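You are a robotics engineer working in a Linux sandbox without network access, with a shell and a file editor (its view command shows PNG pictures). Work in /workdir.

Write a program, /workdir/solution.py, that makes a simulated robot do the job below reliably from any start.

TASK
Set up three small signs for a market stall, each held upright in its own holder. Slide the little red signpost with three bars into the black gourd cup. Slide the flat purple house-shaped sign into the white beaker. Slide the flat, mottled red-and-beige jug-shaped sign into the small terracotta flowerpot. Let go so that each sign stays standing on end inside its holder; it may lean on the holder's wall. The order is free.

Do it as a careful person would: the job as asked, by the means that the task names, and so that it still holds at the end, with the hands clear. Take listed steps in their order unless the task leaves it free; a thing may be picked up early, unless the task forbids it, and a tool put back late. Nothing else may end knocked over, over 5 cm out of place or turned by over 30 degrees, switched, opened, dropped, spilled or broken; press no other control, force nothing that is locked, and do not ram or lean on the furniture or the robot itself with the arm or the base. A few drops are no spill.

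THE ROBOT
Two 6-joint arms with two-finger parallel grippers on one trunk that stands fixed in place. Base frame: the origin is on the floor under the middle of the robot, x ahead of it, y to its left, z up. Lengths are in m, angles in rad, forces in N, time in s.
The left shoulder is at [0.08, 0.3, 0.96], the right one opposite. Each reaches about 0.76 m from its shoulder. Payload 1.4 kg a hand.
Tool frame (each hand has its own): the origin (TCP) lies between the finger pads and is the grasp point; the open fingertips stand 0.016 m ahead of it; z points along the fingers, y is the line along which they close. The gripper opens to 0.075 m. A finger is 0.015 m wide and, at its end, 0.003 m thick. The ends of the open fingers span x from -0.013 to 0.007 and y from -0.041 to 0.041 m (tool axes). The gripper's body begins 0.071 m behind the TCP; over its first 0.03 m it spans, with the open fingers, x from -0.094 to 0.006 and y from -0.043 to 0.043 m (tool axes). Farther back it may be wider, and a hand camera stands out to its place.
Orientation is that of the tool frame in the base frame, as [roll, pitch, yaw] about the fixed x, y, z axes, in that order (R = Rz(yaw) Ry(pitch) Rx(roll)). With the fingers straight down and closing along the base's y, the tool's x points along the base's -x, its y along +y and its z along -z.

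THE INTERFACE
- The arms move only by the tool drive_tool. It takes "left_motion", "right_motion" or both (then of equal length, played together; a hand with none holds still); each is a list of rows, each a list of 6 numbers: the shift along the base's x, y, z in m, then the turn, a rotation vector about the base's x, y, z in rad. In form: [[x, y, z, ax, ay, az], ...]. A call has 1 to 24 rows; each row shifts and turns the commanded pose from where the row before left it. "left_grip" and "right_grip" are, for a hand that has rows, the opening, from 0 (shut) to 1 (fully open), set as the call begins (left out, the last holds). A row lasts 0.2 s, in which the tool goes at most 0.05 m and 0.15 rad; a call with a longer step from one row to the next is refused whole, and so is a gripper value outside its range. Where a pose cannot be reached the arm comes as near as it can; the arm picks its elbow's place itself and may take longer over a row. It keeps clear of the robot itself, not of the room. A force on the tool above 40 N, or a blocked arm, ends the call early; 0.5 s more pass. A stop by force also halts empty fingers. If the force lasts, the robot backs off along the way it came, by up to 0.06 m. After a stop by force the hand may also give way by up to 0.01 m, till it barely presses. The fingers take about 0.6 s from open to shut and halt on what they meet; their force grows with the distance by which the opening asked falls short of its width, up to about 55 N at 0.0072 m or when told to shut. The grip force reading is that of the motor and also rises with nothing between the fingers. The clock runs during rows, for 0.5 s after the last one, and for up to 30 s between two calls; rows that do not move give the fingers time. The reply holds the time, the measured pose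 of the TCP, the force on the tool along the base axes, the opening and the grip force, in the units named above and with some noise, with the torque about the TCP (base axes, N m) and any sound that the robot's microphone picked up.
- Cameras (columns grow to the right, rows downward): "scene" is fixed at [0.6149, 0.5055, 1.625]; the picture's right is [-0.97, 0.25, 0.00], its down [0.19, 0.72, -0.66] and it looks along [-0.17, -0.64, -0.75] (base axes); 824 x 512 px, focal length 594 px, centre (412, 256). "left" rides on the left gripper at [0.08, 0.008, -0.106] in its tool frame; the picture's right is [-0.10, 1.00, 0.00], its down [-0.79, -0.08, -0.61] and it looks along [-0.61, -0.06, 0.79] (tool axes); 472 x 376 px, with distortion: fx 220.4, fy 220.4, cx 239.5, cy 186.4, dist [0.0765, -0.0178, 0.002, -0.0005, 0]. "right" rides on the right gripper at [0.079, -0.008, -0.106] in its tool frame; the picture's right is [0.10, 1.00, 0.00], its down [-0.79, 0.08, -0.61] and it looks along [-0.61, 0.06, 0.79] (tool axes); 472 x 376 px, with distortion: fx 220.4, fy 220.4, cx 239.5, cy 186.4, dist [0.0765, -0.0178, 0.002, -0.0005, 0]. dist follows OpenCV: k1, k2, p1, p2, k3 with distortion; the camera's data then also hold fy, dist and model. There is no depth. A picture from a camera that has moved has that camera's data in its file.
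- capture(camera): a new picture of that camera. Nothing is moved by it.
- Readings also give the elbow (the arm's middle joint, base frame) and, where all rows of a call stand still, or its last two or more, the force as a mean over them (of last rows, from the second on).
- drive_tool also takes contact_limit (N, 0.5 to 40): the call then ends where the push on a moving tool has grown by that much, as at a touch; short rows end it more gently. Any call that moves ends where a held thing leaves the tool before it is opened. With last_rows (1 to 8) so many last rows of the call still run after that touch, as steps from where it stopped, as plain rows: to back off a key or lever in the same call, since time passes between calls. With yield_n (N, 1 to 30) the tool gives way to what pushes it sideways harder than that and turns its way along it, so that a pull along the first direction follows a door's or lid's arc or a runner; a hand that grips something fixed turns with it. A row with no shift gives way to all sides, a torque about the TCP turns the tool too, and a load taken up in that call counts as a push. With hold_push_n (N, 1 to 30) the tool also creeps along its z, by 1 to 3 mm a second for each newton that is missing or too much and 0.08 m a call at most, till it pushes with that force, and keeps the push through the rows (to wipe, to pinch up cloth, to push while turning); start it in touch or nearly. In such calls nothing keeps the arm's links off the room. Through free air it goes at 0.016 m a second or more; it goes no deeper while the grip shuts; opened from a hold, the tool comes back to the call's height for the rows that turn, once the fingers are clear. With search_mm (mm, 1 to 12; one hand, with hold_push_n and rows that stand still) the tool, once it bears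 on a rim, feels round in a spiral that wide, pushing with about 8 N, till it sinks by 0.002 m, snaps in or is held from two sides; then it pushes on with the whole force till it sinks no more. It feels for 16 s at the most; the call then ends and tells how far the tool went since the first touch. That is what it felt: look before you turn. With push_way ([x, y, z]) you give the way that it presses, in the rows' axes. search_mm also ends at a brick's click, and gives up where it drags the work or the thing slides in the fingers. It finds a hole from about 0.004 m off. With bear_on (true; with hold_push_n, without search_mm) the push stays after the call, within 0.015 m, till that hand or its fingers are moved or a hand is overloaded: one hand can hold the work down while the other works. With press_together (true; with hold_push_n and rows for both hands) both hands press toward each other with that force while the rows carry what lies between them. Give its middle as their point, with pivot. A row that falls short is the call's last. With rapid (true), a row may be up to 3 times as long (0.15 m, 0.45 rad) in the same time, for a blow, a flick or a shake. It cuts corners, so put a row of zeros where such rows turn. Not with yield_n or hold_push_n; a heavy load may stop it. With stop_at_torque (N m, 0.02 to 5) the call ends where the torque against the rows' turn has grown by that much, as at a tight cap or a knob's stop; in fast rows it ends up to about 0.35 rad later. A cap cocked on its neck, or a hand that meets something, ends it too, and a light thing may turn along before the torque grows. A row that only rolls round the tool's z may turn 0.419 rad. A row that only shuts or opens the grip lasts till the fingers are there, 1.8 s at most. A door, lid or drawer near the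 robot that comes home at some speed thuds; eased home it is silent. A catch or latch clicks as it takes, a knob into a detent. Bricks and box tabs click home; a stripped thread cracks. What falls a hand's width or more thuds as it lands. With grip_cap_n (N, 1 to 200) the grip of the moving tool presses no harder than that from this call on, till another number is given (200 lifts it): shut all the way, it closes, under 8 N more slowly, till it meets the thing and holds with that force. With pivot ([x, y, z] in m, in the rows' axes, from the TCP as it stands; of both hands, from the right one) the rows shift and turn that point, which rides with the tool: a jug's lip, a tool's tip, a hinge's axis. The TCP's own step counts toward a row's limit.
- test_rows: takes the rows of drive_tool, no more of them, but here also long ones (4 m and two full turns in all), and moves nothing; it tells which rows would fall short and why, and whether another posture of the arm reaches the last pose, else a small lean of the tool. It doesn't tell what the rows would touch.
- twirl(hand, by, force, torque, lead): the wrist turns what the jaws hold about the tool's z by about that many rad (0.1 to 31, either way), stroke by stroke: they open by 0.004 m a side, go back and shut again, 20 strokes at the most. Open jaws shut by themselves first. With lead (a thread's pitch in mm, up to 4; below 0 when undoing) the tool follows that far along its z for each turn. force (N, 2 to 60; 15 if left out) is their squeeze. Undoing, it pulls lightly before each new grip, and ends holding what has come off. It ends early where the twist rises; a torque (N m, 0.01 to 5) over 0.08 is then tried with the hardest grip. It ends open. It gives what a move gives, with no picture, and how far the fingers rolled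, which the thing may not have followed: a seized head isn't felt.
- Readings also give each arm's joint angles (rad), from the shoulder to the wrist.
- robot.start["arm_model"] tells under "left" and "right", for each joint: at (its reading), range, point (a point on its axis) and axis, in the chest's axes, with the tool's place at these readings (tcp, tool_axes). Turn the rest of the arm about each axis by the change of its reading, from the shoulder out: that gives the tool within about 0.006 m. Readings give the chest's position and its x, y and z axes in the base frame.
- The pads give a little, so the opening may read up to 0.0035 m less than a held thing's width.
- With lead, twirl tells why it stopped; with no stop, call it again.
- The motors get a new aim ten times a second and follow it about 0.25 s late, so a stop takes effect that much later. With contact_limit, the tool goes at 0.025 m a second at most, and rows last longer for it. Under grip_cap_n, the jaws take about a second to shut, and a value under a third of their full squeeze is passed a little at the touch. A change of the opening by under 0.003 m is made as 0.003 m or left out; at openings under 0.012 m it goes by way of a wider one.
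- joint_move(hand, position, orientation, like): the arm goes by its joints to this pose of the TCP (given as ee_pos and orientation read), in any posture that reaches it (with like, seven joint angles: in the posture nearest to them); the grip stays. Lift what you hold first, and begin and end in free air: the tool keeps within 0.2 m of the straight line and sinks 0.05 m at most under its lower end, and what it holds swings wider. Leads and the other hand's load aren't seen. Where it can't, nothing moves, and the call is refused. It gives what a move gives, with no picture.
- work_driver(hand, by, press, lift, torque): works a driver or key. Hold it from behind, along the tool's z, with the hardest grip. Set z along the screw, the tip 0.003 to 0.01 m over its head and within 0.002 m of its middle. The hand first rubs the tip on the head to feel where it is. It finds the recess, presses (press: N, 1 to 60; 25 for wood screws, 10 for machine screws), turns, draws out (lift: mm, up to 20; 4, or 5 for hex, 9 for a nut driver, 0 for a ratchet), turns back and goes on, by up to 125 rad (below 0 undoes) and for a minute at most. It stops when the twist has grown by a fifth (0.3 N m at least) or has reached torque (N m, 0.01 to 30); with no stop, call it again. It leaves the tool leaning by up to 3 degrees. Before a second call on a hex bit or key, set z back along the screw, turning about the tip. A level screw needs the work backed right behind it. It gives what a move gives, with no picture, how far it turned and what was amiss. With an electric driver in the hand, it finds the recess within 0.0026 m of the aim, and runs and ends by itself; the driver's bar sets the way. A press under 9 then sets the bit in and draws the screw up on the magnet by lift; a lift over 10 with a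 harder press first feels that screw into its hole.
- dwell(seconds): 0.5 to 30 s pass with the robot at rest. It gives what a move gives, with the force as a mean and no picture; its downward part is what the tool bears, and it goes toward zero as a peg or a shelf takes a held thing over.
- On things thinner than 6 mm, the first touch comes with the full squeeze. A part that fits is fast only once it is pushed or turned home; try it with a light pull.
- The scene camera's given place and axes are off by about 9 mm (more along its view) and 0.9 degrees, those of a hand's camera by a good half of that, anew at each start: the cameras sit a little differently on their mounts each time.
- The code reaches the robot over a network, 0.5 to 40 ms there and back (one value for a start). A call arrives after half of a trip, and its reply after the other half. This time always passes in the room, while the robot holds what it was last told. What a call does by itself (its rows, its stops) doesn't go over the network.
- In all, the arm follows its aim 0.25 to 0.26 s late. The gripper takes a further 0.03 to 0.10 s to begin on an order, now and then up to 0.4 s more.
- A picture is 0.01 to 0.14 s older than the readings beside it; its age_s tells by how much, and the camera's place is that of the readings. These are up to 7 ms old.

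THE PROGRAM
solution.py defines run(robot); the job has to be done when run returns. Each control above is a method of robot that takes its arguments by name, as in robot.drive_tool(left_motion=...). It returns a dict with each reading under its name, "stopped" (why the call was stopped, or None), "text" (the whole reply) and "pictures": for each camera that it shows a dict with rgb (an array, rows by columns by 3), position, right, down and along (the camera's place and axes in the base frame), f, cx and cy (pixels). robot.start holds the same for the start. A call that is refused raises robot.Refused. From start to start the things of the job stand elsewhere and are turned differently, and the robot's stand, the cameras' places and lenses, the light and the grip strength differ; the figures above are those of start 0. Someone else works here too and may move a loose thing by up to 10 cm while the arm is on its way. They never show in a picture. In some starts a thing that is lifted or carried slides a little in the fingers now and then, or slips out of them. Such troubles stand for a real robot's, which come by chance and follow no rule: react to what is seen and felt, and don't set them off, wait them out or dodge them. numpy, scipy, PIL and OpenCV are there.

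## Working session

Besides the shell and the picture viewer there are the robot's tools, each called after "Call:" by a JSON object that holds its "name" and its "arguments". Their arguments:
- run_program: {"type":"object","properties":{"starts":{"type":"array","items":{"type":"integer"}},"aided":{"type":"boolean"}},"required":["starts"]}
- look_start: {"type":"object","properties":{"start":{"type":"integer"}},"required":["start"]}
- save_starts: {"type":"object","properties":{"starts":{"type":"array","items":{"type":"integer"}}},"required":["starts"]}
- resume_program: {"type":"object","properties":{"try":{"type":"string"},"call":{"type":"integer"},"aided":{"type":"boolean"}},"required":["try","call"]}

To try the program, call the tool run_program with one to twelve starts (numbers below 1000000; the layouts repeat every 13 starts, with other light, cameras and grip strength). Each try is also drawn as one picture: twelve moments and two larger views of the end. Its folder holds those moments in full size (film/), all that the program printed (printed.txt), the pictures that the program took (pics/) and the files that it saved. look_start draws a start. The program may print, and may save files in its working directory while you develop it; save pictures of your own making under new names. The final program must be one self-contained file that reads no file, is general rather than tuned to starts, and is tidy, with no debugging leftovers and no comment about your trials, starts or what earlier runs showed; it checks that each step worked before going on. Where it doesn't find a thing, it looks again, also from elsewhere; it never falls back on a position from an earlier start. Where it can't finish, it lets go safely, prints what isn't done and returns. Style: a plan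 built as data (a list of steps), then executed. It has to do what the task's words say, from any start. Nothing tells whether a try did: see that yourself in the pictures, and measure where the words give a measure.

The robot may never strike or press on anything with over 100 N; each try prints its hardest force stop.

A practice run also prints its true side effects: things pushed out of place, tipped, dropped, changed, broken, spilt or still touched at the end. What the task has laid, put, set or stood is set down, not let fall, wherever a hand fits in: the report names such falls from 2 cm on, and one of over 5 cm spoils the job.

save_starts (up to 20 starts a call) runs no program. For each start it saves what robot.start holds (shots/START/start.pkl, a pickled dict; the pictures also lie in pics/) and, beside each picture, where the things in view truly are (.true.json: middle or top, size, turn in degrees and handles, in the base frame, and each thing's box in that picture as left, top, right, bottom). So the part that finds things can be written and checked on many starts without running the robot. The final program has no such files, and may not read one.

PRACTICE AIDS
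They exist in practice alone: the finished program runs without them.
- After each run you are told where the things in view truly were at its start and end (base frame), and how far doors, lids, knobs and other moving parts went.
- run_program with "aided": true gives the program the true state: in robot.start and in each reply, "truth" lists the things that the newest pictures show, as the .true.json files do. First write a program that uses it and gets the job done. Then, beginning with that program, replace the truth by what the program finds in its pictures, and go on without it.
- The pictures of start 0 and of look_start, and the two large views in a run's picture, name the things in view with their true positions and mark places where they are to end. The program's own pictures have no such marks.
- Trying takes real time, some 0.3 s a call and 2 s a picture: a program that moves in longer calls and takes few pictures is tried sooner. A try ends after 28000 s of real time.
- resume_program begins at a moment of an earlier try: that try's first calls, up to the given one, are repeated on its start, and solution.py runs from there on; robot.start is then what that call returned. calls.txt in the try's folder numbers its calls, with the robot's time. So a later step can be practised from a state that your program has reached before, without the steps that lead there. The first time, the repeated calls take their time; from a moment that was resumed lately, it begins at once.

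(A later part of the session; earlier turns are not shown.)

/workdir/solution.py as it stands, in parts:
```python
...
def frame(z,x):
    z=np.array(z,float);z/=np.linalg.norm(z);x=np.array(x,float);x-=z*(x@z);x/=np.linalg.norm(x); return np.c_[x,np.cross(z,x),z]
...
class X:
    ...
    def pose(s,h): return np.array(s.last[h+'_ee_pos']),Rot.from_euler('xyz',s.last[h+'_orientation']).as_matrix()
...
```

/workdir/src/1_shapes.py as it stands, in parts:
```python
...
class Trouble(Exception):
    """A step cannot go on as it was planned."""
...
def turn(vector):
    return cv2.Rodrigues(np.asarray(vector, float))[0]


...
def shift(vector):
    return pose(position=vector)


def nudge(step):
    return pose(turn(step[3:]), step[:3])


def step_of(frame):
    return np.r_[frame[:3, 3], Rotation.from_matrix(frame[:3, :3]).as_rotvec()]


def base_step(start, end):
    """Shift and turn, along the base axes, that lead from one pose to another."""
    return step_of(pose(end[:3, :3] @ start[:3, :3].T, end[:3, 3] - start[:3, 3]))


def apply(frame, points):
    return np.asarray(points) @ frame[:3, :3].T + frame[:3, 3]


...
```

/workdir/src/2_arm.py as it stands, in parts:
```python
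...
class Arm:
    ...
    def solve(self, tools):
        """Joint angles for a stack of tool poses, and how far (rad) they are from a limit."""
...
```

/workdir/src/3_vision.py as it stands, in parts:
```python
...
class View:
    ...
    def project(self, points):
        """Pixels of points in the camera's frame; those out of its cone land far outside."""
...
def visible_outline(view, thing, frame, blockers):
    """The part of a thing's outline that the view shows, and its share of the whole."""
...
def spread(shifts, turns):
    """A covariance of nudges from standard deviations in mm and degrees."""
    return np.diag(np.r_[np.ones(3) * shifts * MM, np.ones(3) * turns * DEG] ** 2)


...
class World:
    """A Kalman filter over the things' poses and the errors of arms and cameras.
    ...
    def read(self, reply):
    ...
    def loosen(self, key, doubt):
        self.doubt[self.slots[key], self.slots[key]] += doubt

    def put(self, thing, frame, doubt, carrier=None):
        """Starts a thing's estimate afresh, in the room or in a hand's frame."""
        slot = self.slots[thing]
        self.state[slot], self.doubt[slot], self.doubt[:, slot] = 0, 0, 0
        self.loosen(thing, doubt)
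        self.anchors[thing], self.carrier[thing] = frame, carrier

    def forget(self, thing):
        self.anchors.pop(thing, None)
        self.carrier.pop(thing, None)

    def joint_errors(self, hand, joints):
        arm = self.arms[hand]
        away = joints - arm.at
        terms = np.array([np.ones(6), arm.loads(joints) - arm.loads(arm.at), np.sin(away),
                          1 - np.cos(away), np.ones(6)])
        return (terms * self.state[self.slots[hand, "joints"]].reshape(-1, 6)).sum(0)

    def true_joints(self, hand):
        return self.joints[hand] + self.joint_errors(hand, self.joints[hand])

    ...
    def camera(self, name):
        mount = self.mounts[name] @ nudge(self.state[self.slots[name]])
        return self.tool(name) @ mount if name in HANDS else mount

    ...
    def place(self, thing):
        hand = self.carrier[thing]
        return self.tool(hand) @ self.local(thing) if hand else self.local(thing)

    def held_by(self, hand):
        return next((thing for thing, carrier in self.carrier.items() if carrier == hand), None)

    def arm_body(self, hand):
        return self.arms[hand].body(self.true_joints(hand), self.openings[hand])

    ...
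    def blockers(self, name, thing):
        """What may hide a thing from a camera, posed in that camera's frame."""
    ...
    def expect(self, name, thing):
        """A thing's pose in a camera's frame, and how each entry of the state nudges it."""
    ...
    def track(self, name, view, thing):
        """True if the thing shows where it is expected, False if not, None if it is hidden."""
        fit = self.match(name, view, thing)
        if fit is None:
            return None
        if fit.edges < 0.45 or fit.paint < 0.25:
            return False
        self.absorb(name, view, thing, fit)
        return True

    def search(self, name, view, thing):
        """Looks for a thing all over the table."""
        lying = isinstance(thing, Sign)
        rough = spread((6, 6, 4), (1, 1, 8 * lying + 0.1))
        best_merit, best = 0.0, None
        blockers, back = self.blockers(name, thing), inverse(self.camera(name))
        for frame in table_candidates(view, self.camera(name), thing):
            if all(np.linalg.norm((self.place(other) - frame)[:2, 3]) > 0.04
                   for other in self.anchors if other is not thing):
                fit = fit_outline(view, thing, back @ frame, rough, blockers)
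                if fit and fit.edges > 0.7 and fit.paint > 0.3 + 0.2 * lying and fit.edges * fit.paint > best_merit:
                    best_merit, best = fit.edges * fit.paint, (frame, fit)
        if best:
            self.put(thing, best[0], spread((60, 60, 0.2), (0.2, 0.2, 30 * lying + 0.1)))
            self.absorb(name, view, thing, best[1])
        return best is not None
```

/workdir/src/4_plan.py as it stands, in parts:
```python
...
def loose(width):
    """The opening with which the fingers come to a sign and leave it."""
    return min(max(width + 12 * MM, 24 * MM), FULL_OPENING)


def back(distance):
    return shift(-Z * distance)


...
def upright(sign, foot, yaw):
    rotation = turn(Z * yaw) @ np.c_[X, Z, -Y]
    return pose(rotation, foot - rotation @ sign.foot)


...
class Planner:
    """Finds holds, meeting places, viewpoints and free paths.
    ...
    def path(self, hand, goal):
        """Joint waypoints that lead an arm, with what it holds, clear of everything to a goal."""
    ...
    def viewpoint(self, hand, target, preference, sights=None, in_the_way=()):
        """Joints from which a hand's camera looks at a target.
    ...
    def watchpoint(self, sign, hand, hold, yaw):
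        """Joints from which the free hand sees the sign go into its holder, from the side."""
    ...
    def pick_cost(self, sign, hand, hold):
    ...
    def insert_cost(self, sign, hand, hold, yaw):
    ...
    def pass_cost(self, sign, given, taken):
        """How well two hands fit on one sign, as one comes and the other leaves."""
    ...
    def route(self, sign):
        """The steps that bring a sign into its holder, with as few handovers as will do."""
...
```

```bash
cd /workdir; cat > src/5_rig.py <<'E'

# ---------------------------------------------------------------- moving and looking

class Rig:
    """The robot, moved by its true poses and watched through its cameras."""
    PLAY = np.array([0.25, 0.65, 0.3, 0.25, 0.25, 0.3]) * DEG
    STILL = [0.0] * 6
    SQUEEZE = 30

    def __init__(self, robot):
        self.robot, self.world = robot, World(robot.start)
        self.lead = {hand: np.zeros(6) for hand in HANDS}
        self.views = {name: self.world.view(name, picture)
                      for name, picture in robot.start["pictures"].items()}

    def drive(self, hand, rows, **options):
        reply = self.robot.drive_tool(**{hand + "_motion": rows}, **options)
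        self.world.read(reply)
        return reply["stopped"]

    def open(self, hand, opening):
        if abs(self.world.openings[hand] - opening) > 3 * MM:
            self.drive(hand, [self.STILL], **{hand + "_grip": opening / FULL_OPENING})

    def pinch(self, hand):
        """Shuts the fingers and gives the width at which they come to rest."""
        self.drive(hand, [self.STILL] * 6, grip_cap_n=self.SQUEEZE, **{hand + "_grip": 0.0})
        return self.world.openings[hand]

    def follow(self, hand, waypoints):
        """Moves through true joint angles, aiming ahead by the play that friction gives each joint."""
        world, arm = self.world, self.world.arms[hand]
        pace = 0.7 if world.held_by(hand) else 1.0
        here, lead = world.joints[hand], self.lead[hand]
        aims = [here + lead]
        for goal in waypoints:
            goal = goal - world.joint_errors(hand, goal)
            lead = np.where(np.abs(goal - here) > 0.1 * DEG, np.sign(goal - here) * self.PLAY, lead)
            tools = [arm.tool(joints) for joints in np.linspace(here, goal, 11)]
            steps = np.array([base_step(a, b) for a, b in itertools.pairwise(tools)]).reshape(-1, 2, 3)
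            count = int(10 * (np.linalg.norm(steps, axis=2) / (0.028, 0.1)).max() / pace) + 1
            aims += list(np.linspace(here, goal, count + 1)[1:] + lead)
            here = goal
        aims.append(aims[-1])
        for first in range(0, len(aims) - 1, 24):
            part = aims[first:first + 25]
            stopped = self.drive(hand, [base_step(arm.tool(a), arm.tool(b)).tolist()
                                        for a, b in itertools.pairwise(part)])
            self.lead[hand] = (part[-1] - world.joints[hand]).clip(-self.PLAY, self.PLAY)
            if stopped:
                self.lead[hand] *= 0
                raise Trouble(f"the {hand} arm was stopped: {stopped}")
            if np.abs(part[-1] - world.joints[hand]).max() > 8 * DEG:
                self.drive(hand, [(base_step(arm.tool(part[-1]), arm.tool(world.joints[hand])) / 12).tolist()] * 12)
                raise Trouble(f"the {hand} arm does not get through")
        sign = world.held_by(hand)
        if sign and world.openings[hand] < 2 * MM:
            raise Trouble(f"the {sign.name} has slipped out")

    def joints_for(self, hand, tools):
        joints, slack = self.world.arms[hand].solve(tools)
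        if slack.min() < -0.02:
            raise Trouble(f"the {hand} arm cannot reach there")
        return joints

    def slide(self, hand, goal, tolerance=np.inf):
        """Moves the tool in a straight line, then corrects it till it is within the tolerance."""
        for attempt in range(5):
            tool = self.world.tool(hand)
            step = base_step(tool, goal)
            miss = max(np.linalg.norm(step[:3]), 0.08 * np.linalg.norm(step[3:]))
            if miss < (tolerance if attempt else min(tolerance, 2 * MM)):
                return
            shares = np.linspace(0, 1, int(miss / 0.015) + 2)[1:]
            self.follow(hand, self.joints_for(hand, np.array([
                pose(turn(share * step[3:]) @ tool[:3, :3], tool[:3, 3] + share * step[:3])
                for share in shares])))

    def look(self, *names):
        """Takes pictures and gives the things that show where they are expected."""
        world, seen, missed = self.world, set(), []
        for name in names:
            view = self.views[name] = world.view(name, self.robot.capture(camera=name)["pictures"][name])
            eye = world.camera(name)[:3, 3]
            distances = {thing: np.linalg.norm(world.place(thing)[:3, 3] - eye) for thing in world.anchors}
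            for thing in sorted(distances, key=distances.get):
                if name == "scene" or distances[thing] < 0.55:
                    verdict = world.track(name, view, thing)
                    if verdict:
                        seen.add(thing)
                    elif verdict is not None and (name == "scene" or distances[thing] < 0.4):
                        missed.append((name, thing))
        moved = []
        for name, thing in missed:
            if thing in seen:
                continue
            before = world.place(thing)[:3, 3]
            if world.carrier[thing]:
                world.loosen_grip(thing, 6, 10)
                if world.track(name, self.views[name], thing):
                    seen.add(thing)
            elif world.search(name, self.views[name], thing, around=before):
                seen.add(thing)
                if np.linalg.norm(world.place(thing)[:3, 3] - before) > 0.012:
                    moved.append(thing.name)
        if moved:
            raise Trouble(f"the {' and the '.join(moved)} moved")
        return seen
E
cat > src/6_job.py <<'E'

# ---------------------------------------------------------------- the job

class Stall(Rig):
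    """Makes the plan, carries out its steps, and starts afresh where one goes wrong."""

    def __init__(self, robot):
        super().__init__(robot)
        for hand in HANDS:
            self.world.track(hand, self.views[hand], OPEN_FINGERS)
        for thing in THINGS:
            self.world.search("scene", self.views["scene"], thing)
        self.planner = Planner(self.world)
        self.left_to_do = list(JOBS)
        self.ways_out = {hand: [shift((-0.03, 0, 0.13)) @ self.world.tool(hand)] for hand in HANDS}

    # ---- getting about

    def travel(self, hand, joints):
        self.withdraw(hand)
        if np.abs(joints - self.world.true_joints(hand)).max() > 3 * DEG:
            self.follow(hand, self.planner.path(hand, joints))

    def travel_to(self, hand, tool):
        self.travel(hand, self.joints_for(hand, tool)[0])

    def park(self, hand):
        self.travel(hand, self.planner.parked[hand])

    def withdraw(self, hand):
        """Takes a hand out of close quarters by the way that was kept for it."""
        while self.ways_out[hand]:
            self.slide(hand, self.ways_out[hand].pop(0))

    def see(self, things, *names):
        missing = set(things) - self.look(*names)
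        if missing:
            raise Trouble(f"cannot see the {missing.pop().name}")

    def inspect(self, hand, spot, elevation=40 * DEG, distance=0.3):
        """Brings an empty hand to where its camera looks at a spot."""
        self.withdraw(hand)
        self.open(hand, FULL_OPENING)
        self.travel(hand, self.planner.viewpoint(hand, spot, lambda _, up, away: (
            (up - elevation) ** 2 + 5 * abs(away - distance)), in_the_way=self.world.arm_body(OTHER[hand])))

    # ---- finding things

    def wanted(self):
        return [thing for thing in THINGS if thing in JOBS.values() or thing in self.left_to_do]

    def search(self, name):
        for thing in self.wanted():
            if thing not in self.world.anchors:
                self.world.search(name, self.views[name], thing)

    def survey(self, rounds):
        """Looks over the table with the empty hands, from a few sides."""
        row = self.planner.row
        for reach, ahead, elevation in rounds:
            for hand in HANDS:
                if not self.world.held_by(hand):
                    side = np.sign(self.world.arms[hand].points[0, 1])
                    with suppress(Trouble):
                        self.inspect(hand, np.array([row[0] + ahead, side * reach, TABLE]), elevation * DEG)
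                        self.look("scene")
                    with suppress(Trouble):
                        self.look(hand)
                    self.world.track(hand, self.views[hand], OPEN_FINGERS)
                    self.search(hand)
                    self.park(hand)

    def locate(self):
        """Makes sure of the places of all the things that are still needed."""
        with suppress(Trouble):
            self.look("scene")
        for thing in self.wanted():
            if thing in self.world.anchors and not self.world.carrier[thing]:
                if self.world.track("scene", self.views["scene"], thing) is False:
                    self.world.forget(thing)
        self.search("scene")
        for look in ((0.03, 0.03, 60), (0.2, 0.03, 60), (0.1, 0.12, 50), (0.3, 0, 60), (0.1, -0.08, 70)):
            if any(thing not in self.world.anchors for thing in self.wanted()):
                self.survey([look])

    # ---- the steps

    def pick(self, sign, hand, hold):
        """Pinches a lying sign by its edges and lifts it."""
        world = self.world

        def swoop():
            return self.planner.swoop(hand, world.place(sign) @ hold.frame)

        self.park(OTHER[hand])
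        self.withdraw(hand)
        self.open(hand, loose(hold.width))
        self.travel_to(hand, swoop()[0])
        self.see([sign], "scene", hand)
        if self.planner.pick_cost(sign, hand, hold) == np.inf:
            raise Trouble(f"no room to pick the {sign.name} this way")
        self.ways_out[hand] = list(swoop()[1::-1])
        self.slide(hand, swoop()[1], 2 * MM)
        self.see([sign], hand)
        self.slide(hand, swoop()[2], 1.2 * MM)
        self.see([sign], hand)
        self.slide(hand, swoop()[2], 1.2 * MM)
        width = self.pinch(hand)
        if abs(width - hold.width) > 6 * MM:
            raise Trouble(f"missed the {sign.name}")
        world.grasp(sign, hand, 0 * Y)
        self.withdraw(hand)
        self.check_hold(sign, hand)

    def check_hold(self, sign, *names):
        self.world.loosen_grip(sign, 1.5, 2)
        self.see([sign], *names)

    def hand_over(self, sign, hand, hold, meeting):
        """Lets a hand take a sign, by its faces, from the other one."""
        world, giver = self.world, OTHER[hand]
        self.park(hand)
        self.travel_to(giver, meeting @ inverse(world.local(sign)))
        self.open(hand, loose(hold.width))
        self.travel_to(hand, world.place(sign) @ hold.frame @ back(STANDOFF))
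        self.check_hold(sign, giver, hand)
        given = Hold(inverse(world.local(sign)), world.openings[giver])
        if self.planner.pass_cost(sign, given, hold) == np.inf:
            raise Trouble(f"the {sign.name} has slid in the fingers")
        self.slide(hand, world.place(sign) @ hold.frame @ back(STANDOFF), 3 * MM)
        self.ways_out[hand] = [world.tool(hand)]
        for distance, tolerance in ((STANDOFF / 2, 2 * MM), (0, 1.5 * MM)):
            self.slide(hand, world.place(sign) @ hold.frame @ back(distance), tolerance)
            self.check_hold(sign, hand)
        self.slide(hand, world.place(sign) @ hold.frame, 1.5 * MM)
        if not 2.5 * MM < self.pinch(hand) < THICKNESS + 3 * MM:
            raise Trouble(f"the {hand} hand missed the {sign.name}")
        world.grasp(sign, hand, Z)
        self.ways_out = {hand: [], giver: [world.tool(giver) @ back(STANDOFF)]}
        self.open(giver, loose(given.width))
        self.withdraw(giver)
        self.check_hold(sign, hand)

    def insert(self, sign, hand, yaw):
        """Lowers a sign into its holder while the other hand watches, and lets go."""
        world, holder, watcher = self.world, JOBS[sign], OTHER[hand]

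        def hold():
            return Hold(inverse(world.local(sign)), world.openings[hand])

        def tool_at(height):
            return upright(sign, apply(world.place(holder), Z * height), yaw) @ hold().frame

        self.park(watcher)
        self.look("scene")
        top = holder.height + HEADROOM
        self.travel_to(hand, tool_at(top))
        self.open(watcher, FULL_OPENING)
        self.travel(watcher, self.planner.watchpoint(sign, hand, hold(), yaw))
        world.loosen_grip(sign, 1.5, 2)
        self.see([holder, sign], watcher, hand)
        if self.planner.insert_cost(sign, hand, hold(), yaw) == np.inf:
            raise Trouble(f"the {sign.name} has slid in the fingers")
        self.slide(hand, tool_at(top), 2 * MM)
        self.ways_out[hand] = [tool_at(top)]
        for height in np.linspace(holder.height + 4 * MM, holder.seat + 12 * MM, 5):
            self.slide(hand, tool_at(height), 1.5 * MM)
            world.loosen_grip(sign, 0.7, 1)
            self.see([holder], watcher, hand)
            self.slide(hand, tool_at(height), 2 * MM)
        self.slide(hand, tool_at(holder.seat), 1.5 * MM)
        self.ways_out[hand] = [world.tool(hand) @ back(STANDOFF)]
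        self.open(hand, loose(hold().width))
        world.forget(sign)
        self.withdraw(hand)
        self.look(watcher)
        self.left_to_do.remove(sign)

    def recover(self):
        """Frees both hands from close quarters, and finds out whether a sign is still held."""
        for hand in HANDS:
            sign = self.world.held_by(hand)
            if sign and self.pinch(hand) < 2 * MM:
                self.world.forget(sign)
            if not self.world.held_by(hand):
                self.open(hand, max(loose(self.world.openings[hand]), self.world.openings[hand]))
        for hand in sorted(HANDS, key=lambda hand: bool(self.world.held_by(hand))):
            self.withdraw(hand)
        for hand in HANDS:
            if not self.world.held_by(hand):
                self.park(hand)

    # ---- the whole

    def plan(self):
        """The list of steps for every sign for which a way is found; a held sign comes first."""
        world = self.world
        routes = [(not world.carrier[sign], self.planner.route(sign)) for sign in self.left_to_do
                  if sign in world.anchors and JOBS[sign] in world.anchors]
        routes.sort(key=lambda entry: (entry[0], entry[1].cost))
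        return [step for _, route in routes for step in route.steps]

    def work(self):
        skills = {Pick: self.pick, Pass: self.hand_over, Insert: self.insert}
        self.recover()
        self.survey([(0.08, 0.05, 45)])
        for _ in range(8):
            try:
                self.locate()
                for step in self.plan():
                    skills[type(step)](*step)
            except Trouble as trouble:
                print(f"Planning again: {trouble}.")
            with suppress(Trouble):
                self.recover()
            if not self.left_to_do:
                break


def run(robot):
    stall = Stall(robot)
    stall.work()
    for sign in stall.left_to_do:
        print(f"Not done: the {sign.name} does not stand in the {JOBS[sign].name}.")
E
python3 - <<'E'
p='/workdir/src/3_vision.py'; s=open(p).read()
s=s.replace('''    def forget(self, thing):''','''    def grasp(self, sign, hand, pinched):
        """Moves a sign's estimate into the frame of the hand that has just pinched it.

        The pads centre the sign and lay its pinched axis along their line of closing.
        """
        local = inverse(self.tool(hand)) @ self.place(sign)
        axis = local[:3, :3] @ pinched
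        local = pose(turn(np.cross(axis, Y) * np.sign(axis[1]))) @ local
        if pinched.any():
            local[1, 3] = 0
        self.put(sign, local, np.zeros((6, 6)), hand)
        self.loosen_grip(sign, 2, 2, firm=0.4 if pinched.any() else 1)

    def loosen_grip(self, sign, shifts, turns, firm=0.1):
        """Allows for a held sign having slid (mm) and turned (degrees) between the pads."""
        to_sign = inverse(self.local(sign))
        slopes = np.transpose([step_of(to_sign @ nudge(step) @ self.local(sign)) / 1e-5
                               for step in np.eye(6) * 1e-5])
        self.loosen(sign, slopes @ spread(shifts * np.array([1, firm, 1]),
                                          turns * np.array([firm, 1, firm])) @ slopes.T)

    def forget(self, thing):''')
s=s.replace('''    def search(self, name, view, thing):
        """Looks for a thing all over the table."""''','''    def search(self, name, view, thing, around=None):
        """Looks for a thing all over the table, or around the place where it was."""''')
s=s.replace('''            if all(np.linalg.norm((self.place(other) - frame)[:2, 3]) > 0.04
''','''            if around is not None and np.linalg.norm(frame[:3, 3] - around) > 0.15:
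                continue
            if all(np.linalg.norm((self.place(other) - frame)[:2, 3]) > 0.04
''')
s=s.replace("if fit.edges < 0.45 or fit.paint < 0.25:","if fit.edges < 0.58 or fit.paint < 0.25:")
open(p,'w').write(s)
E
cat > dev/hooks.py <<'E'


# ======== development hooks
import pickle as _pickle, time as _time, traceback as _tb
np.set_printoptions(suppress=True, linewidth=200, precision=1)
_K = {SIGNPOST: 'post', HOUSE: 'house', JUG: 'jug', GOURD: 'gourd', BEAKER: 'beaker', POT: 'pot', OPEN_FINGERS: 'fin'}
_TN = {SIGNPOST: 'signpost magnet', HOUSE: 'house magnet', JUG: 'jug magnet', GOURD: 'mate gourd', BEAKER: 'wine-stained beaker', POT: 'seedling pot'}
_LOG = open('log.txt', 'w'); _S = {'n': 0, 'clock': 0, 'stall': None, 'fits': [], 'truth': None}; _REC = []
def _log(*a): print(f"[{_S['n']:3d} {_S['clock']:5.1f}]", *a, file=_LOG, flush=True)
class _Robot:
    def __init__(s, r): s.r = r; s.start = r.start; s.Refused = r.Refused; _REC.append(('start', r.start))
    def __getattr__(s, k):
        def f(**kw):
            out = getattr(s.r, k)(**kw); _S['n'] += 1; _S['clock'] = out.get('clock', _S['clock'])
            if out.get('truth') and k == 'capture': _S['truth'] = out['truth']
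            _REC.append((k, kw, {a: b for a, b in out.items() if a != 'text'}))
            if k == 'drive_tool':
                h = 'left' if 'left_motion' in kw else 'right'; _S['last'] = out
                if out['stopped']: _log('STOP', out['text'][:400])
            return out
        return f
def _wrap(cls, name, after=None, before=None):
    f = getattr(cls, name)
    def g(self, *a, **k):
        if before: before(self, *a, **k)
        try: r = f(self, *a, **k)
        finally:
            if after and name == 'look': after(self, None, *a, **k)
        if after and name != 'look': after(self, r, *a, **k)
        return r
    setattr(cls, name, g)
def _draw(W, name, view, rgb, z=2):
    im = cv2.resize(np.ascontiguousarray(rgb[..., ::-1]), None, fx=z, fy=z, interpolation=cv2.INTER_CUBIC); bk = inverse(W.camera(name))
    for t in W.anchors:
        f = bk @ W.place(t); sh, _ = visible_outline(view, t, f, W.blockers(name, t))
        for p in view.project(apply(f, sh.points)): cv2.circle(im, tuple((((p + .5) * z - .5) * 16).astype(int).tolist()), 9, (0, 255, 0), -1, cv2.LINE_AA, 4)
    return im
def _after_match(W, fit, name, view, thing):
    if fit is not None:
        d = step_of(inverse(W.expect(name, thing)[0]) @ fit.frame)
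        _S['fits'].append(f"{name[0]}:{_K[thing]} {np.linalg.norm(d[:3])*1e3:.1f}/{np.linalg.norm(d[3:])/DEG:.1f} e{fit.edges:.2f} p{fit.paint:.2f}" + ('!' if fit.edges < .58 or fit.paint < .25 else ''))
_wrap(World, 'match', _after_match)
def _truth(thing):
    T = _S['truth']; T = T['things'] if isinstance(T, dict) else T
    return next((t for t in T or [] if t['name'] == _TN[thing] and 'centre' in t), None)
def _after_look(R, _, *names):
    W = R.world; _log('look', ' | '.join(_S['fits'])); _S['fits'] = []
    caps = [r for r in _REC if r[0] == 'capture'][-len(names):]
    for k, (name, c) in enumerate(zip(names, caps)):
        if name != 'scene': cv2.imwrite(f"o{_S['n']-len(names)+1+k:03d}_{name}.jpg", _draw(W, name, R.views[name], c[2]['pictures'][name]['rgb']))
    for sign in JOBS:
        if W.carrier.get(sign) and _S['truth']:
            a, b = _truth(sign), _truth(JOBS[sign])
            if a and b and JOBS[sign] in W.anchors:
                est = (W.place(sign)[:3, 3] - W.place(JOBS[sign])[:3, 3]) * 1e3; tru = (np.array(a['centre']) - [*b['centre'][:2], TABLE]) * 1e3
                _log('   rel est', est, 'true', tru, 'tilt', a['tilt'], 'foot', a['foot_top_z'])
_wrap(Rig, 'look', _after_look)
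def _after_slide(R, _, hand, goal, tol=np.inf):
    d = base_step(R.world.tool(hand), goal)
    if _S['n'] > _S['n0']: _log('slide', hand, 'calls', _S['n'] - _S['n0'], 'left', d[:3] * 1e3, d[3:] / DEG, 'F', _S['last'][hand + '_wrist_force'])
_wrap(Rig, 'slide', _after_slide, lambda *a: _S.update(n0=_S['n']))
_wrap(Rig, 'pinch', lambda R, w, hand: _log('pinch', hand, round(w * 1e3, 1), _S['last'][hand + '_finger_force'], 'F', _S['last'][hand + '_wrist_force']))
_wrap(Planner, 'path', lambda P, r, hand, goal: _log('path', hand, len(r), 'to', P.world.arms[hand].tool(goal)[:3, 3] * 100))
_wrap(World, 'search', lambda W, r, name, v, t, **k: _log('search', name, _K[t], r, r and W.place(t)[:2, 3] * 1e3))
_wrap(World, 'grasp', lambda W, r, s, h, p: _log('grasp', _K[s], h, 'tcp in sign', (inverse(W.local(s))[:3, 3] - s.foot) * 1e3))
def _show(step):
    if isinstance(step, Insert): return f"insert {_K[step.sign]} {step.hand} yaw{step.yaw/DEG:.0f}"
    f = step.hold.frame; p = (f[:3, 3] - step.sign.foot) * 1e3
    if isinstance(step, Pick): return f"pick {_K[step.sign]} {step.hand} {p} tilt{np.arcsin(f[1,2])/DEG:.0f} cam{f[1,0]:+.0f}"
    return f"pass {_K[step.sign]} {step.hand} {p} a{np.arctan2(f[1,2],f[0,2])/DEG:.0f} at{step.meeting[:3,3]*100}"
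_wrap(Stall, 'plan', lambda S, r: _log('PLAN', ' ; '.join(map(_show, r))))
for _n, _c in (('pick', Pick), ('hand_over', Pass), ('insert', Insert)):
    _wrap(Stall, _n, None, lambda S, *a, _c=_c: _log('=====', _show(_c(*a))))
_ti = Trouble.__init__
def _tinit(self, *a): _ti(self, *a); ('viewpoint' in a[0]) or _log('TROUBLE', *a)
Trouble.__init__ = _tinit
_run = run
def run(robot):
    t0 = _time.time()
    try: _run(_Robot(robot))
    except Exception: _log(_tb.format_exc()); print(_tb.format_exc()[-600:])
    _log('END', round(_time.time() - t0), 's real'); _pickle.dump(_REC, open('rec.pkl', 'wb'))
E
cat > build.sh <<'E'
#!/bin/bash
cd /workdir; cat src/[0-9]_*.py > solution.py; [ "$1" = dev ] && cat dev/hooks.py >> solution.py; python3 -m py_compile solution.py && wc -l solution.py
E
chmod +x build.sh; ./build.sh dev
```

```text
1595 solution.py
```

Call:
{"name": "run_program", "arguments": {"starts": [7], "aided": true}}

```text
start 7: the program ran to its end; ended at 549 s after 381 calls; force stops 0; side effects: none; picture: runs/005_start7/film.png
truly, at the start (base frame, m): signpost magnet middle [0.44, -0.05, 0.863], turned 0.0 degrees; house magnet middle [0.44, -0.177, 0.863], turned 0.0 degrees; stained cup top [0.555, -0.334, 0.864], turned 153.0 degrees; jug magnet middle [0.44, 0.082, 0.863], turned 0.0 degrees; small pot top [0.55, 0.065, 0.865], turned -66.0 degrees; wine-stained beaker middle [0.555, -0.334, 0.9], turned 153.0 degrees; mate gourd middle [0.543, -0.128, 0.904], turned 86.0 degrees; walnut middle [0.653, -0.29, 0.879], turned 174.0 degrees; walnut middle [0.651, -0.24, 0.879], turned -65.0 degrees; walnut middle [0.652, -0.19, 0.879], turned 122.0 degrees; seedling pot middle [0.55, 0.065, 0.9], turned -66.0 degrees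; walnut dish middle [0.678, -0.24, 0.869], turned -90.0 degrees; wine cork middle [0.654, 0.14, 0.885], turned -10.0 degrees; cork tray middle [0.678, 0.19, 0.87], turned -90.0 degrees; walnut middle [0.703, -0.291, 0.879], turned -47.0 degrees; walnut middle [0.704, -0.239, 0.879], turned 25.0 degrees
truly, at the end (base frame, m): signpost magnet middle [0.547, -0.13, 0.909], turned -1.0 degrees; mate gourd top [0.543, -0.128, 0.864], turned 86.0 degrees; house magnet middle [0.556, -0.334, 0.907], turned -29.0 degrees; stained cup top [0.555, -0.334, 0.864], turned 153.0 degrees; jug magnet middle [0.548, 0.062, 0.925], turned -49.0 degrees; small pot top [0.552, 0.062, 0.865], turned -71.0 degrees; wine-stained beaker middle [0.555, -0.334, 0.9], turned 153.0 degrees; mate gourd middle [0.543, -0.128, 0.904], turned 86.0 degrees; walnut middle [0.653, -0.29, 0.879], turned 174.0 degrees; seedling pot middle [0.552, 0.062, 0.9], turned -71.0 degrees; walnut middle [0.651, -0.24, 0.879], turned -65.0 degrees; wine cork middle [0.653, 0.241, 0.885], turned 79.0 degrees; crown cap middle [0.655, 0.39, 0.867], turned 162.0 degrees; walnut middle [0.652, -0.19, 0.879], turned 122.0 degrees; crown cap middle [0.654, 0.438, 0.867], turned -125.0 degrees; open sauce bottle middle [0.658, 0.55, 0.985], turned -13.0 degrees
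Planning again: missed the jug sign.
Planning again: missed the jug sign.
Planning again: missed the jug sign.
Planning again: missed the jug sign.
Planning again: cannot see the red signpost.
```

```bash
cd /workdir; wc -l src/*; cut -c1-230 runs/005_start7/log.txt | head -120
```

```text
  283 src/1_shapes.py
  126 src/2_arm.py
  437 src/3_vision.py
  335 src/4_plan.py
  108 src/5_rig.py
  224 src/6_job.py
 1513 total
[  0   0.0] search scene gourd True [ 545.3 -145.8]
[  0   0.0] search scene beaker True [ 559.1 -357.1]
[  0   0.0] search scene pot True [550.3  47.8]
[  0   0.0] search scene post True [441.  -72.4]
[  0   0.0] search scene house True [ 441.4 -202.3]
[  0   0.0] search scene jug True [439.5  62.9]
[  1   5.5] slide left calls 1 left [0.9 0.1 1.9] [-0.  -0.2  0.1] F [-0.4, 0.1, -1.6]
[  2   8.0] slide right calls 1 left [0.8 0.1 0.6] [ 0.  -0.3  0. ] F [0.3, -0.2, -1.9]
[  2   8.0] path left 1 to [ 31.  33. 108.]
[  3  10.2] path right 1 to [ 31. -33. 108.]
[  4  12.4] path left 1 to [ 40.1   9.6 102.3]
[  6  15.6] look l:fin 5.3/0.2 e0.99 p1.00 | r:fin 5.9/0.5 e0.82 p1.00 | s:pot 4.0/0.9 e0.93 p0.91 | s:jug 8.0/0.9 e0.97 p0.89 | s:post 2.7/0.6 e0.90 p0.84 | s:gourd 4.2/1.6 e0.95 p0.89 | s:house 7.3/1.2 e1.00 p0.92 | s:beaker 3.7
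[  7  15.6] look l:jug 23.8/1.5 e0.90 p0.86 | l:post 2.2/1.4 e0.93 p0.94 | l:pot 5.1/1.1 e0.92 p0.90 | l:house 16.6/1.5 e0.84 p0.95 | l:gourd 7.8/2.2 e0.92 p0.83
[  7  15.6] path left 1 to [ 31.  33. 108.]
[  8  20.6] path right 1 to [ 39.9  -7.3 102.2]
[ 10  24.0] look l:fin 0.5/0.1 e0.88 p1.00 | s:pot 3.4/1.1 e0.93 p0.92 | s:jug 2.8/0.7 e0.92 p0.79 | s:post 2.5/0.9 e0.90 p0.85 | s:gourd 1.1/1.7 e0.96 p0.89 | s:house 13.9/1.0 e1.00 p0.90 | s:beaker 2.6/1.8 e0.93 p0.83
[ 11  24.0] look r:post 17.9/4.7 e0.85 p0.91 | r:house 6.2/2.2 e1.00 p0.92 | r:jug 2.2/1.5 e0.96 p0.81 | r:gourd 6.0/1.6 e0.92 p0.82 | r:pot 5.9/0.7 e0.97 p0.90 | r:beaker 9.3/1.7 e0.88 p0.90
[ 11  24.0] path right 1 to [ 31. -33. 108.]
[ 13  28.8] look r:fin 0.2/0.4 e0.80 p1.00 | s:pot 3.8/1.2 e0.93 p0.92 | s:jug 9.2/0.6 e0.97 p0.89 | s:post 2.9/0.7 e0.88 p0.86 | s:gourd 1.8/1.6 e0.96 p0.88 | s:house 13.8/0.9 e1.00 p0.92 | s:beaker 14.6/0.8 e0.92 p0.82
[ 13  28.8] PLAN pick jug left [ 0.  67.3 11.6] tilt-32 cam-1 ; insert jug left yaw270 ; pick post left [ 0.  44.7 13.4] tilt-24 cam+1 ; pass post right [ 4.1 87.8  0. ] a-40 at[42.4  5.1 97. ] ; insert post right yaw15 ; pick hou
[ 13  28.8] ===== pick jug left [ 0.  67.3 11.6] tilt-32 cam-1
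[ 14  36.4] path left 1 to [41.7 12.1 92. ]
[ 17  41.6] look s:gourd 1.9/1.6 e0.96 p0.88 | s:beaker 14.3/0.8 e0.92 p0.82 | s:pot 3.8/1.1 e0.93 p0.92 | s:post 2.4/0.7 e0.88 p0.86 | s:house 13.8/0.9 e1.00 p0.92 | s:jug 8.9/0.6 e0.97 p0.89 | s:pot 3.9/1.1 e0.93 p0.93 | s:jug 3
[ 20  45.6] slide left calls 3 left [0.3 0.  0.6] [0.  0.  0.1] F [0.4, -0.5, -1.2]
[ 21  45.6] look l:jug 2.0/0.6 e1.00 p0.89 | l:pot 1.0/0.2 e0.77 p0.86
[ 26  50.5] slide left calls 5 left [-0.4  1.9 -3.5] [0.7 0.1 0. ] F [-1.8, 2.4, 7.0]
[ 27  50.5] search left jug True [442.5  74.9]
[ 27  50.5] look l:jug 2.5/0.6 e0.52 p0.85! | l:pot 2.4/0.9 e0.97 p0.85
[ 32  56.6] slide left calls 5 left [-2.4  0.5 -4.2] [ 1.1  0.3 -0.3] F [0.2, 6.0, 15.0]
[ 33  59.7] pinch left 0.0 29.5 F [-1.4, 5.6, 14.5]
[ 33  59.7] TROUBLE missed the jug sign
[ 35  61.5] slide left calls 1 left [-7.2  5.9  8.9] [-0.2  1.6  0.2] F [2.9, -1.2, 5.4]
[ 36  63.0] slide left calls 1 left [ 23.3 -15.5  32.8] [-7.  -6.   0.2] F [1.7, -0.2, -0.7]
[ 36  63.0] path left 1 to [ 31.  33. 108.]
[ 38  68.4] search scene jug True [444.3  50.2]
[ 38  68.4] TROUBLE the jug sign moved
[ 38  68.4] look s:pot 2.9/1.0 e0.92 p0.92 | s:jug 19.5/1.3 e0.14 p0.62! | s:post 2.9/0.7 e0.89 p0.86 | s:gourd 2.3/1.5 e0.95 p0.89 | s:house 14.0/0.8 e1.00 p0.92 | s:beaker 3.8/1.8 e0.92 p0.83
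[ 38  68.4] PLAN pick jug left [ 0.  67.3 11.6] tilt-32 cam-1 ; insert jug left yaw270 ; pick post left [ 0.  44.7 13.4] tilt-24 cam+1 ; pass post right [ 4.1 87.8  0. ] a-40 at[42.4  5.1 97. ] ; insert post right yaw15 ; pick hou
[ 38  68.4] ===== pick jug left [ 0.  67.3 11.6] tilt-32 cam-1
[ 39  76.2] path left 1 to [42.3  9.3 92. ]
[ 42  81.5] look s:gourd 2.1/1.4 e0.95 p0.89 | s:beaker 3.5/1.8 e0.92 p0.83 | s:pot 3.2/1.0 e0.92 p0.92 | s:post 2.4/0.7 e0.90 p0.86 | s:house 13.6/0.8 e1.00 p0.92 | s:jug 8.1/0.6 e0.98 p0.89 | s:pot 3.6/1.0 e0.92 p0.93 | s:jug 2.
[ 44  84.5] slide left calls 2 left [-0.3 -0.6  0.9] [-0.  -0.1 -0.1] F [-5.3, -0.7, -0.3]
[ 45  84.5] look l:jug 2.2/0.5 e1.00 p0.88 | l:pot 3.3/1.0 e0.85 p0.89 | l:post 1.4/0.9 e0.73 p0.94
[ 50  89.5] slide left calls 5 left [-2.4  1.9 -4.3] [ 1.   0.5 -0.1] F [0.2, -0.8, 6.3]
[ 51  89.5] search left jug True [448.2  42.7]
[ 51  89.5] look l:jug 3.2/0.6 e0.47 p0.85! | l:pot 3.0/0.5 e0.87 p0.88 | l:post 1.3/0.6 e0.79 p0.93
[ 56  96.1] slide left calls 5 left [-0.5  2.7 -4.3] [ 1. -0.  0.] F [-2.6, 1.5, 13.5]
[ 57  99.2] pinch left 0.0 17.3 F [-0.6, 2.6, 13.6]
[ 57  99.2] TROUBLE missed the jug sign
[ 59 101.2] slide left calls 1 left [-10.    3.9   8.7] [-0.4  3.1 -0.6] F [7.3, -2.9, 5.0]
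[ 60 102.7] slide left calls 1 left [ 29.1 -19.2  37.6] [-7.2 -7.7  0.1] F [3.0, -1.6, 0.3]
[ 60 102.7] path left 1 to [ 31.  33. 108.]
[ 62 107.9] search scene jug True [446.8   0.4]
[ 62 107.9] search scene post True [438.8 -55.2]
[ 62 107.9] TROUBLE the jug sign moved
[ 62 107.9] look s:pot 3.4/0.9 e0.93 p0.91 | s:jug 2.4/0.9 e0.14 p0.36! | s:post 4.9/1.7 e0.41 p0.58! | s:gourd 1.6/1.3 e0.97 p0.89 | s:house 13.6/0.8 e1.00 p0.92 | s:beaker 3.1/1.7 e0.91 p0.83
[ 62 107.9] PLAN pick jug left [ 0.  69.7 12.2] tilt-24 cam-1 ; insert jug left yaw270 ; pick post left [ 0. 56. 13.] tilt32 cam-1 ; pass post right [ 5.8 86.9  0. ] a-130 at[ 42.7 -11.3  96.8] ; insert post right yaw210 ; pick ho
[ 62 107.9] ===== pick jug left [ 0.  69.7 12.2] tilt-24 cam-1
[ 63 115.1] path left 1 to [42.9  4.7 92.1]
[ 66 120.1] look s:gourd 1.3/1.3 e0.97 p0.89 | s:beaker 3.0/1.7 e0.92 p0.83 | s:pot 3.7/0.9 e0.93 p0.91 | s:post 2.0/0.5 e0.97 p0.89 | s:house 13.4/0.8 e1.00 p0.92 | s:jug 10.1/1.0 e0.99 p0.89 | s:pot 3.2/0.9 e0.92 p0.92 | s:gourd
[ 69 123.8] slide left calls 3 left [1.2 0.4 1.1] [ 0.5 -0.4  0.2] F [3.7, 0.2, 0.1]
[ 70 123.8] look l:jug 2.1/0.5 e1.00 p0.88 | l:post 1.0/0.5 e0.65 p0.95 | l:pot 2.3/0.9 e0.90 p0.95
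[ 75 128.8] slide left calls 5 left [-0.9  1.8 -3.4] [ 0.5  0.1 -0. ] F [-3.5, 2.1, 5.7]
[ 76 128.8] search left post False False
[ 76 128.8] search left pot True [550.3  64.6]
[ 76 128.8] look l:jug 3.9/0.3 e1.00 p0.87 | l:post 1.5/1.3 e0.44 p0.94! | l:pot 2.4/1.2 e0.55 p0.86!
[ 81 134.7] slide left calls 5 left [-0.  -0.9 -2.3] [ 0.3 -0.2 -0.1] F [1.9, 5.1, 12.0]
[ 82 137.8] pinch left 0.0 23.0 F [-3.0, 5.0, 11.2]
[ 82 137.8] TROUBLE missed the jug sign
[ 84 139.6] slide left calls 1 left [-3.2  0.3 10. ] [-0.7  1.5 -0. ] F [-1.4, 2.4, 1.2]
[ 85 141.1] slide left calls 1 left [15.1 -3.1 20.8] [-3.3 -3.9  0.9] F [4.7, -1.8, 0.3]
[ 85 141.1] path left 1 to [ 31.  33. 108.]
[ 87 146.1] search scene jug False False
[ 87 146.1] search scene post True [ 428.2 -110.7]
[ 87 146.1] TROUBLE the red signpost moved
[ 87 146.1] look s:pot 5.1/2.1 e0.93 p0.89 | s:jug 1.7/0.5 e0.17 p0.56! | s:post 77.3/3.2 e0.41 p0.74! | s:gourd 1.8/1.3 e0.96 p0.88 | s:house 28.8/2.2 e0.99 p0.92 | s:beaker 4.4/1.8 e0.92 p0.83
[ 87 146.1] search scene jug True [445.5 -22.4]
[ 87 146.1] PLAN pick jug left [ 0.  67.3 11.6] tilt-32 cam-1 ; insert jug left yaw270 ; pick post right [ 0. 36. 13.] tilt32 cam-1 ; pass post left [ 2.9 85.9  0. ] a-26 at[45.6  8.9 96.8] ; insert post left yaw315 ; pick house r
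[ 87 146.1] ===== pick jug left [ 0.  67.3 11.6] tilt-32 cam-1
[ 88 154.9] path left 1 to [42.8  2.2 92. ]
[ 91 160.1] look s:gourd 1.4/1.2 e0.96 p0.88 | s:beaker 4.0/1.8 e0.92 p0.83 | s:pot 4.4/1.8 e0.94 p0.90 | s:post 10.4/0.3 e0.91 p0.89 | s:house 27.4/2.2 e0.99 p0.92 | s:jug 1.4/0.5 e0.14 p0.62! | s:pot 5.0/1.7 e0.93 p0.89 | s:gour
[ 94 164.1] slide left calls 3 left [-0.6  0.6  0.8] [-0.1  0.3 -0. ] F [2.8, -1.8, -0.5]
[ 95 164.1] look l:jug 3.4/0.6 e1.00 p0.88 | l:post 0.6/1.2 e0.63 p0.95 | l:pot 1.8/0.5 e0.87 p0.95
[100 169.2] slide left calls 5 left [-0.5  2.9 -3.5] [ 0.9 -0.1 -0. ] F [-2.3, -0.3, 6.4]
[101 169.2] search left jug True [446.9 -28.5]
[101 169.2] search left post False False
[101 169.2] look l:jug 3.1/0.6 e0.44 p0.84! | l:post 3.4/1.0 e0.43 p0.95! | l:pot 2.7/0.8 e0.90 p0.96
[106 177.1] slide left calls 5 left [-3.1  2.6 -4.2] [ 0.9  0.5 -0.2] F [-2.2, 1.1, 9.2]
[107 180.2] pinch left 0.0 3.4 F [-2.1, 1.5, 9.1]
[107 180.2] TROUBLE missed the jug sign
[109 182.2] slide left calls 1 left [-6.7  2.3  9.2] [-0.3  1.5 -0.3] F [6.2, -4.0, 2.6]
[110 183.8] slide left calls 1 left [ 24.2 -19.2  30.1] [-6.5 -6.4 -0.1] F [0.3, -0.8, -0.8]
[110 183.8] path left 1 to [ 31.  33. 108.]
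[112 189.0] search scene jug True [449.3 -54.4]
[112 189.0] search scene post True [ 424.5 -102.7]
[112 189.0] search scene house True [ 440.  -195.8]
[112 189.0] TROUBLE the jug sign and the purple house sign moved
[112 189.0] look s:pot 4.3/1.4 e0.94 p0.91 | s:jug 2.8/0.3 e0.12 p0.55! | s:post 75.6/2.7 e0.37 p0.64! | s:gourd 1.9/1.3 e0.96 p0.89 | s:house 13.5/2.3 e0.56 p0.89! | s:beaker 18.7/0.5 e0.91 p0.81
[112 189.0] PLAN pick jug right [ 0.  23.  13.1] tilt8 cam-1 ; pass jug left [-6.9 70.8  0. ] a-40 at[41.9  9.6 95.6] ; insert jug left yaw315 ; pick post left [ 0.  54.8 12.3] tilt40 cam-1 ; pass post right [-4.1 87.8 -0. ] a-140
[112 189.0] ===== pick jug right [ 0.  23.  13.1] tilt8 cam-1
[113 201.2] path right 1 to [42.5 -8.1 92.2]
[116 205.0] look s:gourd 1.6/1.2 e0.96 p0.89 | s:beaker 3.9/1.7 e0.92 p0.83 | s:pot 4.3/1.4 e0.94 p0.91 | s:post 10.0/0.3 e0.98 p0.92 | s:house 8.7/0.7 e1.00 p0.92 | s:jug 10.0/0.7 e1.00 p0.89 | s:pot 5.2/1.1 e0.95 p0.90 | s:jug 1
[119 209.3] slide right calls 3 left [0.9 0.2 0.9] [ 0.2 -0.2 -0.1] F [-3.4, -2.8, -1.5]
[120 209.3] search right gourd False False
[120 209.3] look r:post 0.4/0.2 e0.72 p0.93 | r:jug 0.5/0.2 e0.97 p0.78 | r:gourd 0.5/0.5 e0.39 p0.83!
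[123 212.8] slide right calls 3 left [ 0.1 -0.2 -1.2] [-0.1  0.1 -0. ] F [-0.6, -0.3, 3.3]
[124 212.8] look r:post 0.9/0.1 e0.70 p0.92 | r:jug 0.6/0.3 e0.98 p0.79
[129 217.8] slide right calls 5 left [-0.2  0.2 -1.2] [-0.   0.1  0.1] F [3.3, 1.7, 6.7]
[130 220.2] pinch right 59.0 28.3 F [1.3, -0.6, 5.4]
[130 220.2] grasp jug right tcp in sign [-0.1 22.9 14.3]
[131 221.1] slide right calls 1 left [1.6 2.1 7.6] [ 0.3 -0.5  0.1] F [-5.9, -4.8, -0.8]
[132 222.4] slide right calls 1 left [-2.9  0.2  5.2] [ 0.3 -0.5 -0.2] F [4.9, 2.1, 0.3]
[133 222.4] look r:jug 1.1/1.0 e0.93 p0.75 | r:post 1.8/0.4 e0.66 p0.94 | r:gourd 2.9/1.0 e0.59 p0.80
[133 222.4]    rel est [-120.6 -127.5   42.5] true [-120. -126.   41.] tilt 1 foot [0.897, 0.905]
[133 222.4] ===== pass jug left [-6.9 70.8  0. ] a-40 at[41.9  9.6 95.6]
[133 222.4] path right 3 to [41.4  7.6 95.3]
[134 228.2] path left 1 to [ 40.3  14.  101.4]
[137 230.8] look r:jug 1.4/0.5 e0.93 p0.41 | r:pot 12.2/3.8 e0.87 p0.86 | l:jug 3.7/1.2 e0.85 p0.79 | l:pot 6.3/0.7 e0.63 p0.89 | l:post 5.2/1.7 e0.59 p0.96
[137 230.8]    rel est [-138.2   34.4   89.1] true [-137.   34.   90.] tilt 54 foot [0.91, 0.99]
[139 233.8] slide left calls 2 left [-0.6  0.9 -0.6] [ 0.1  0.1 -0. ] F [0.5, -0.4, -2.1]
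```

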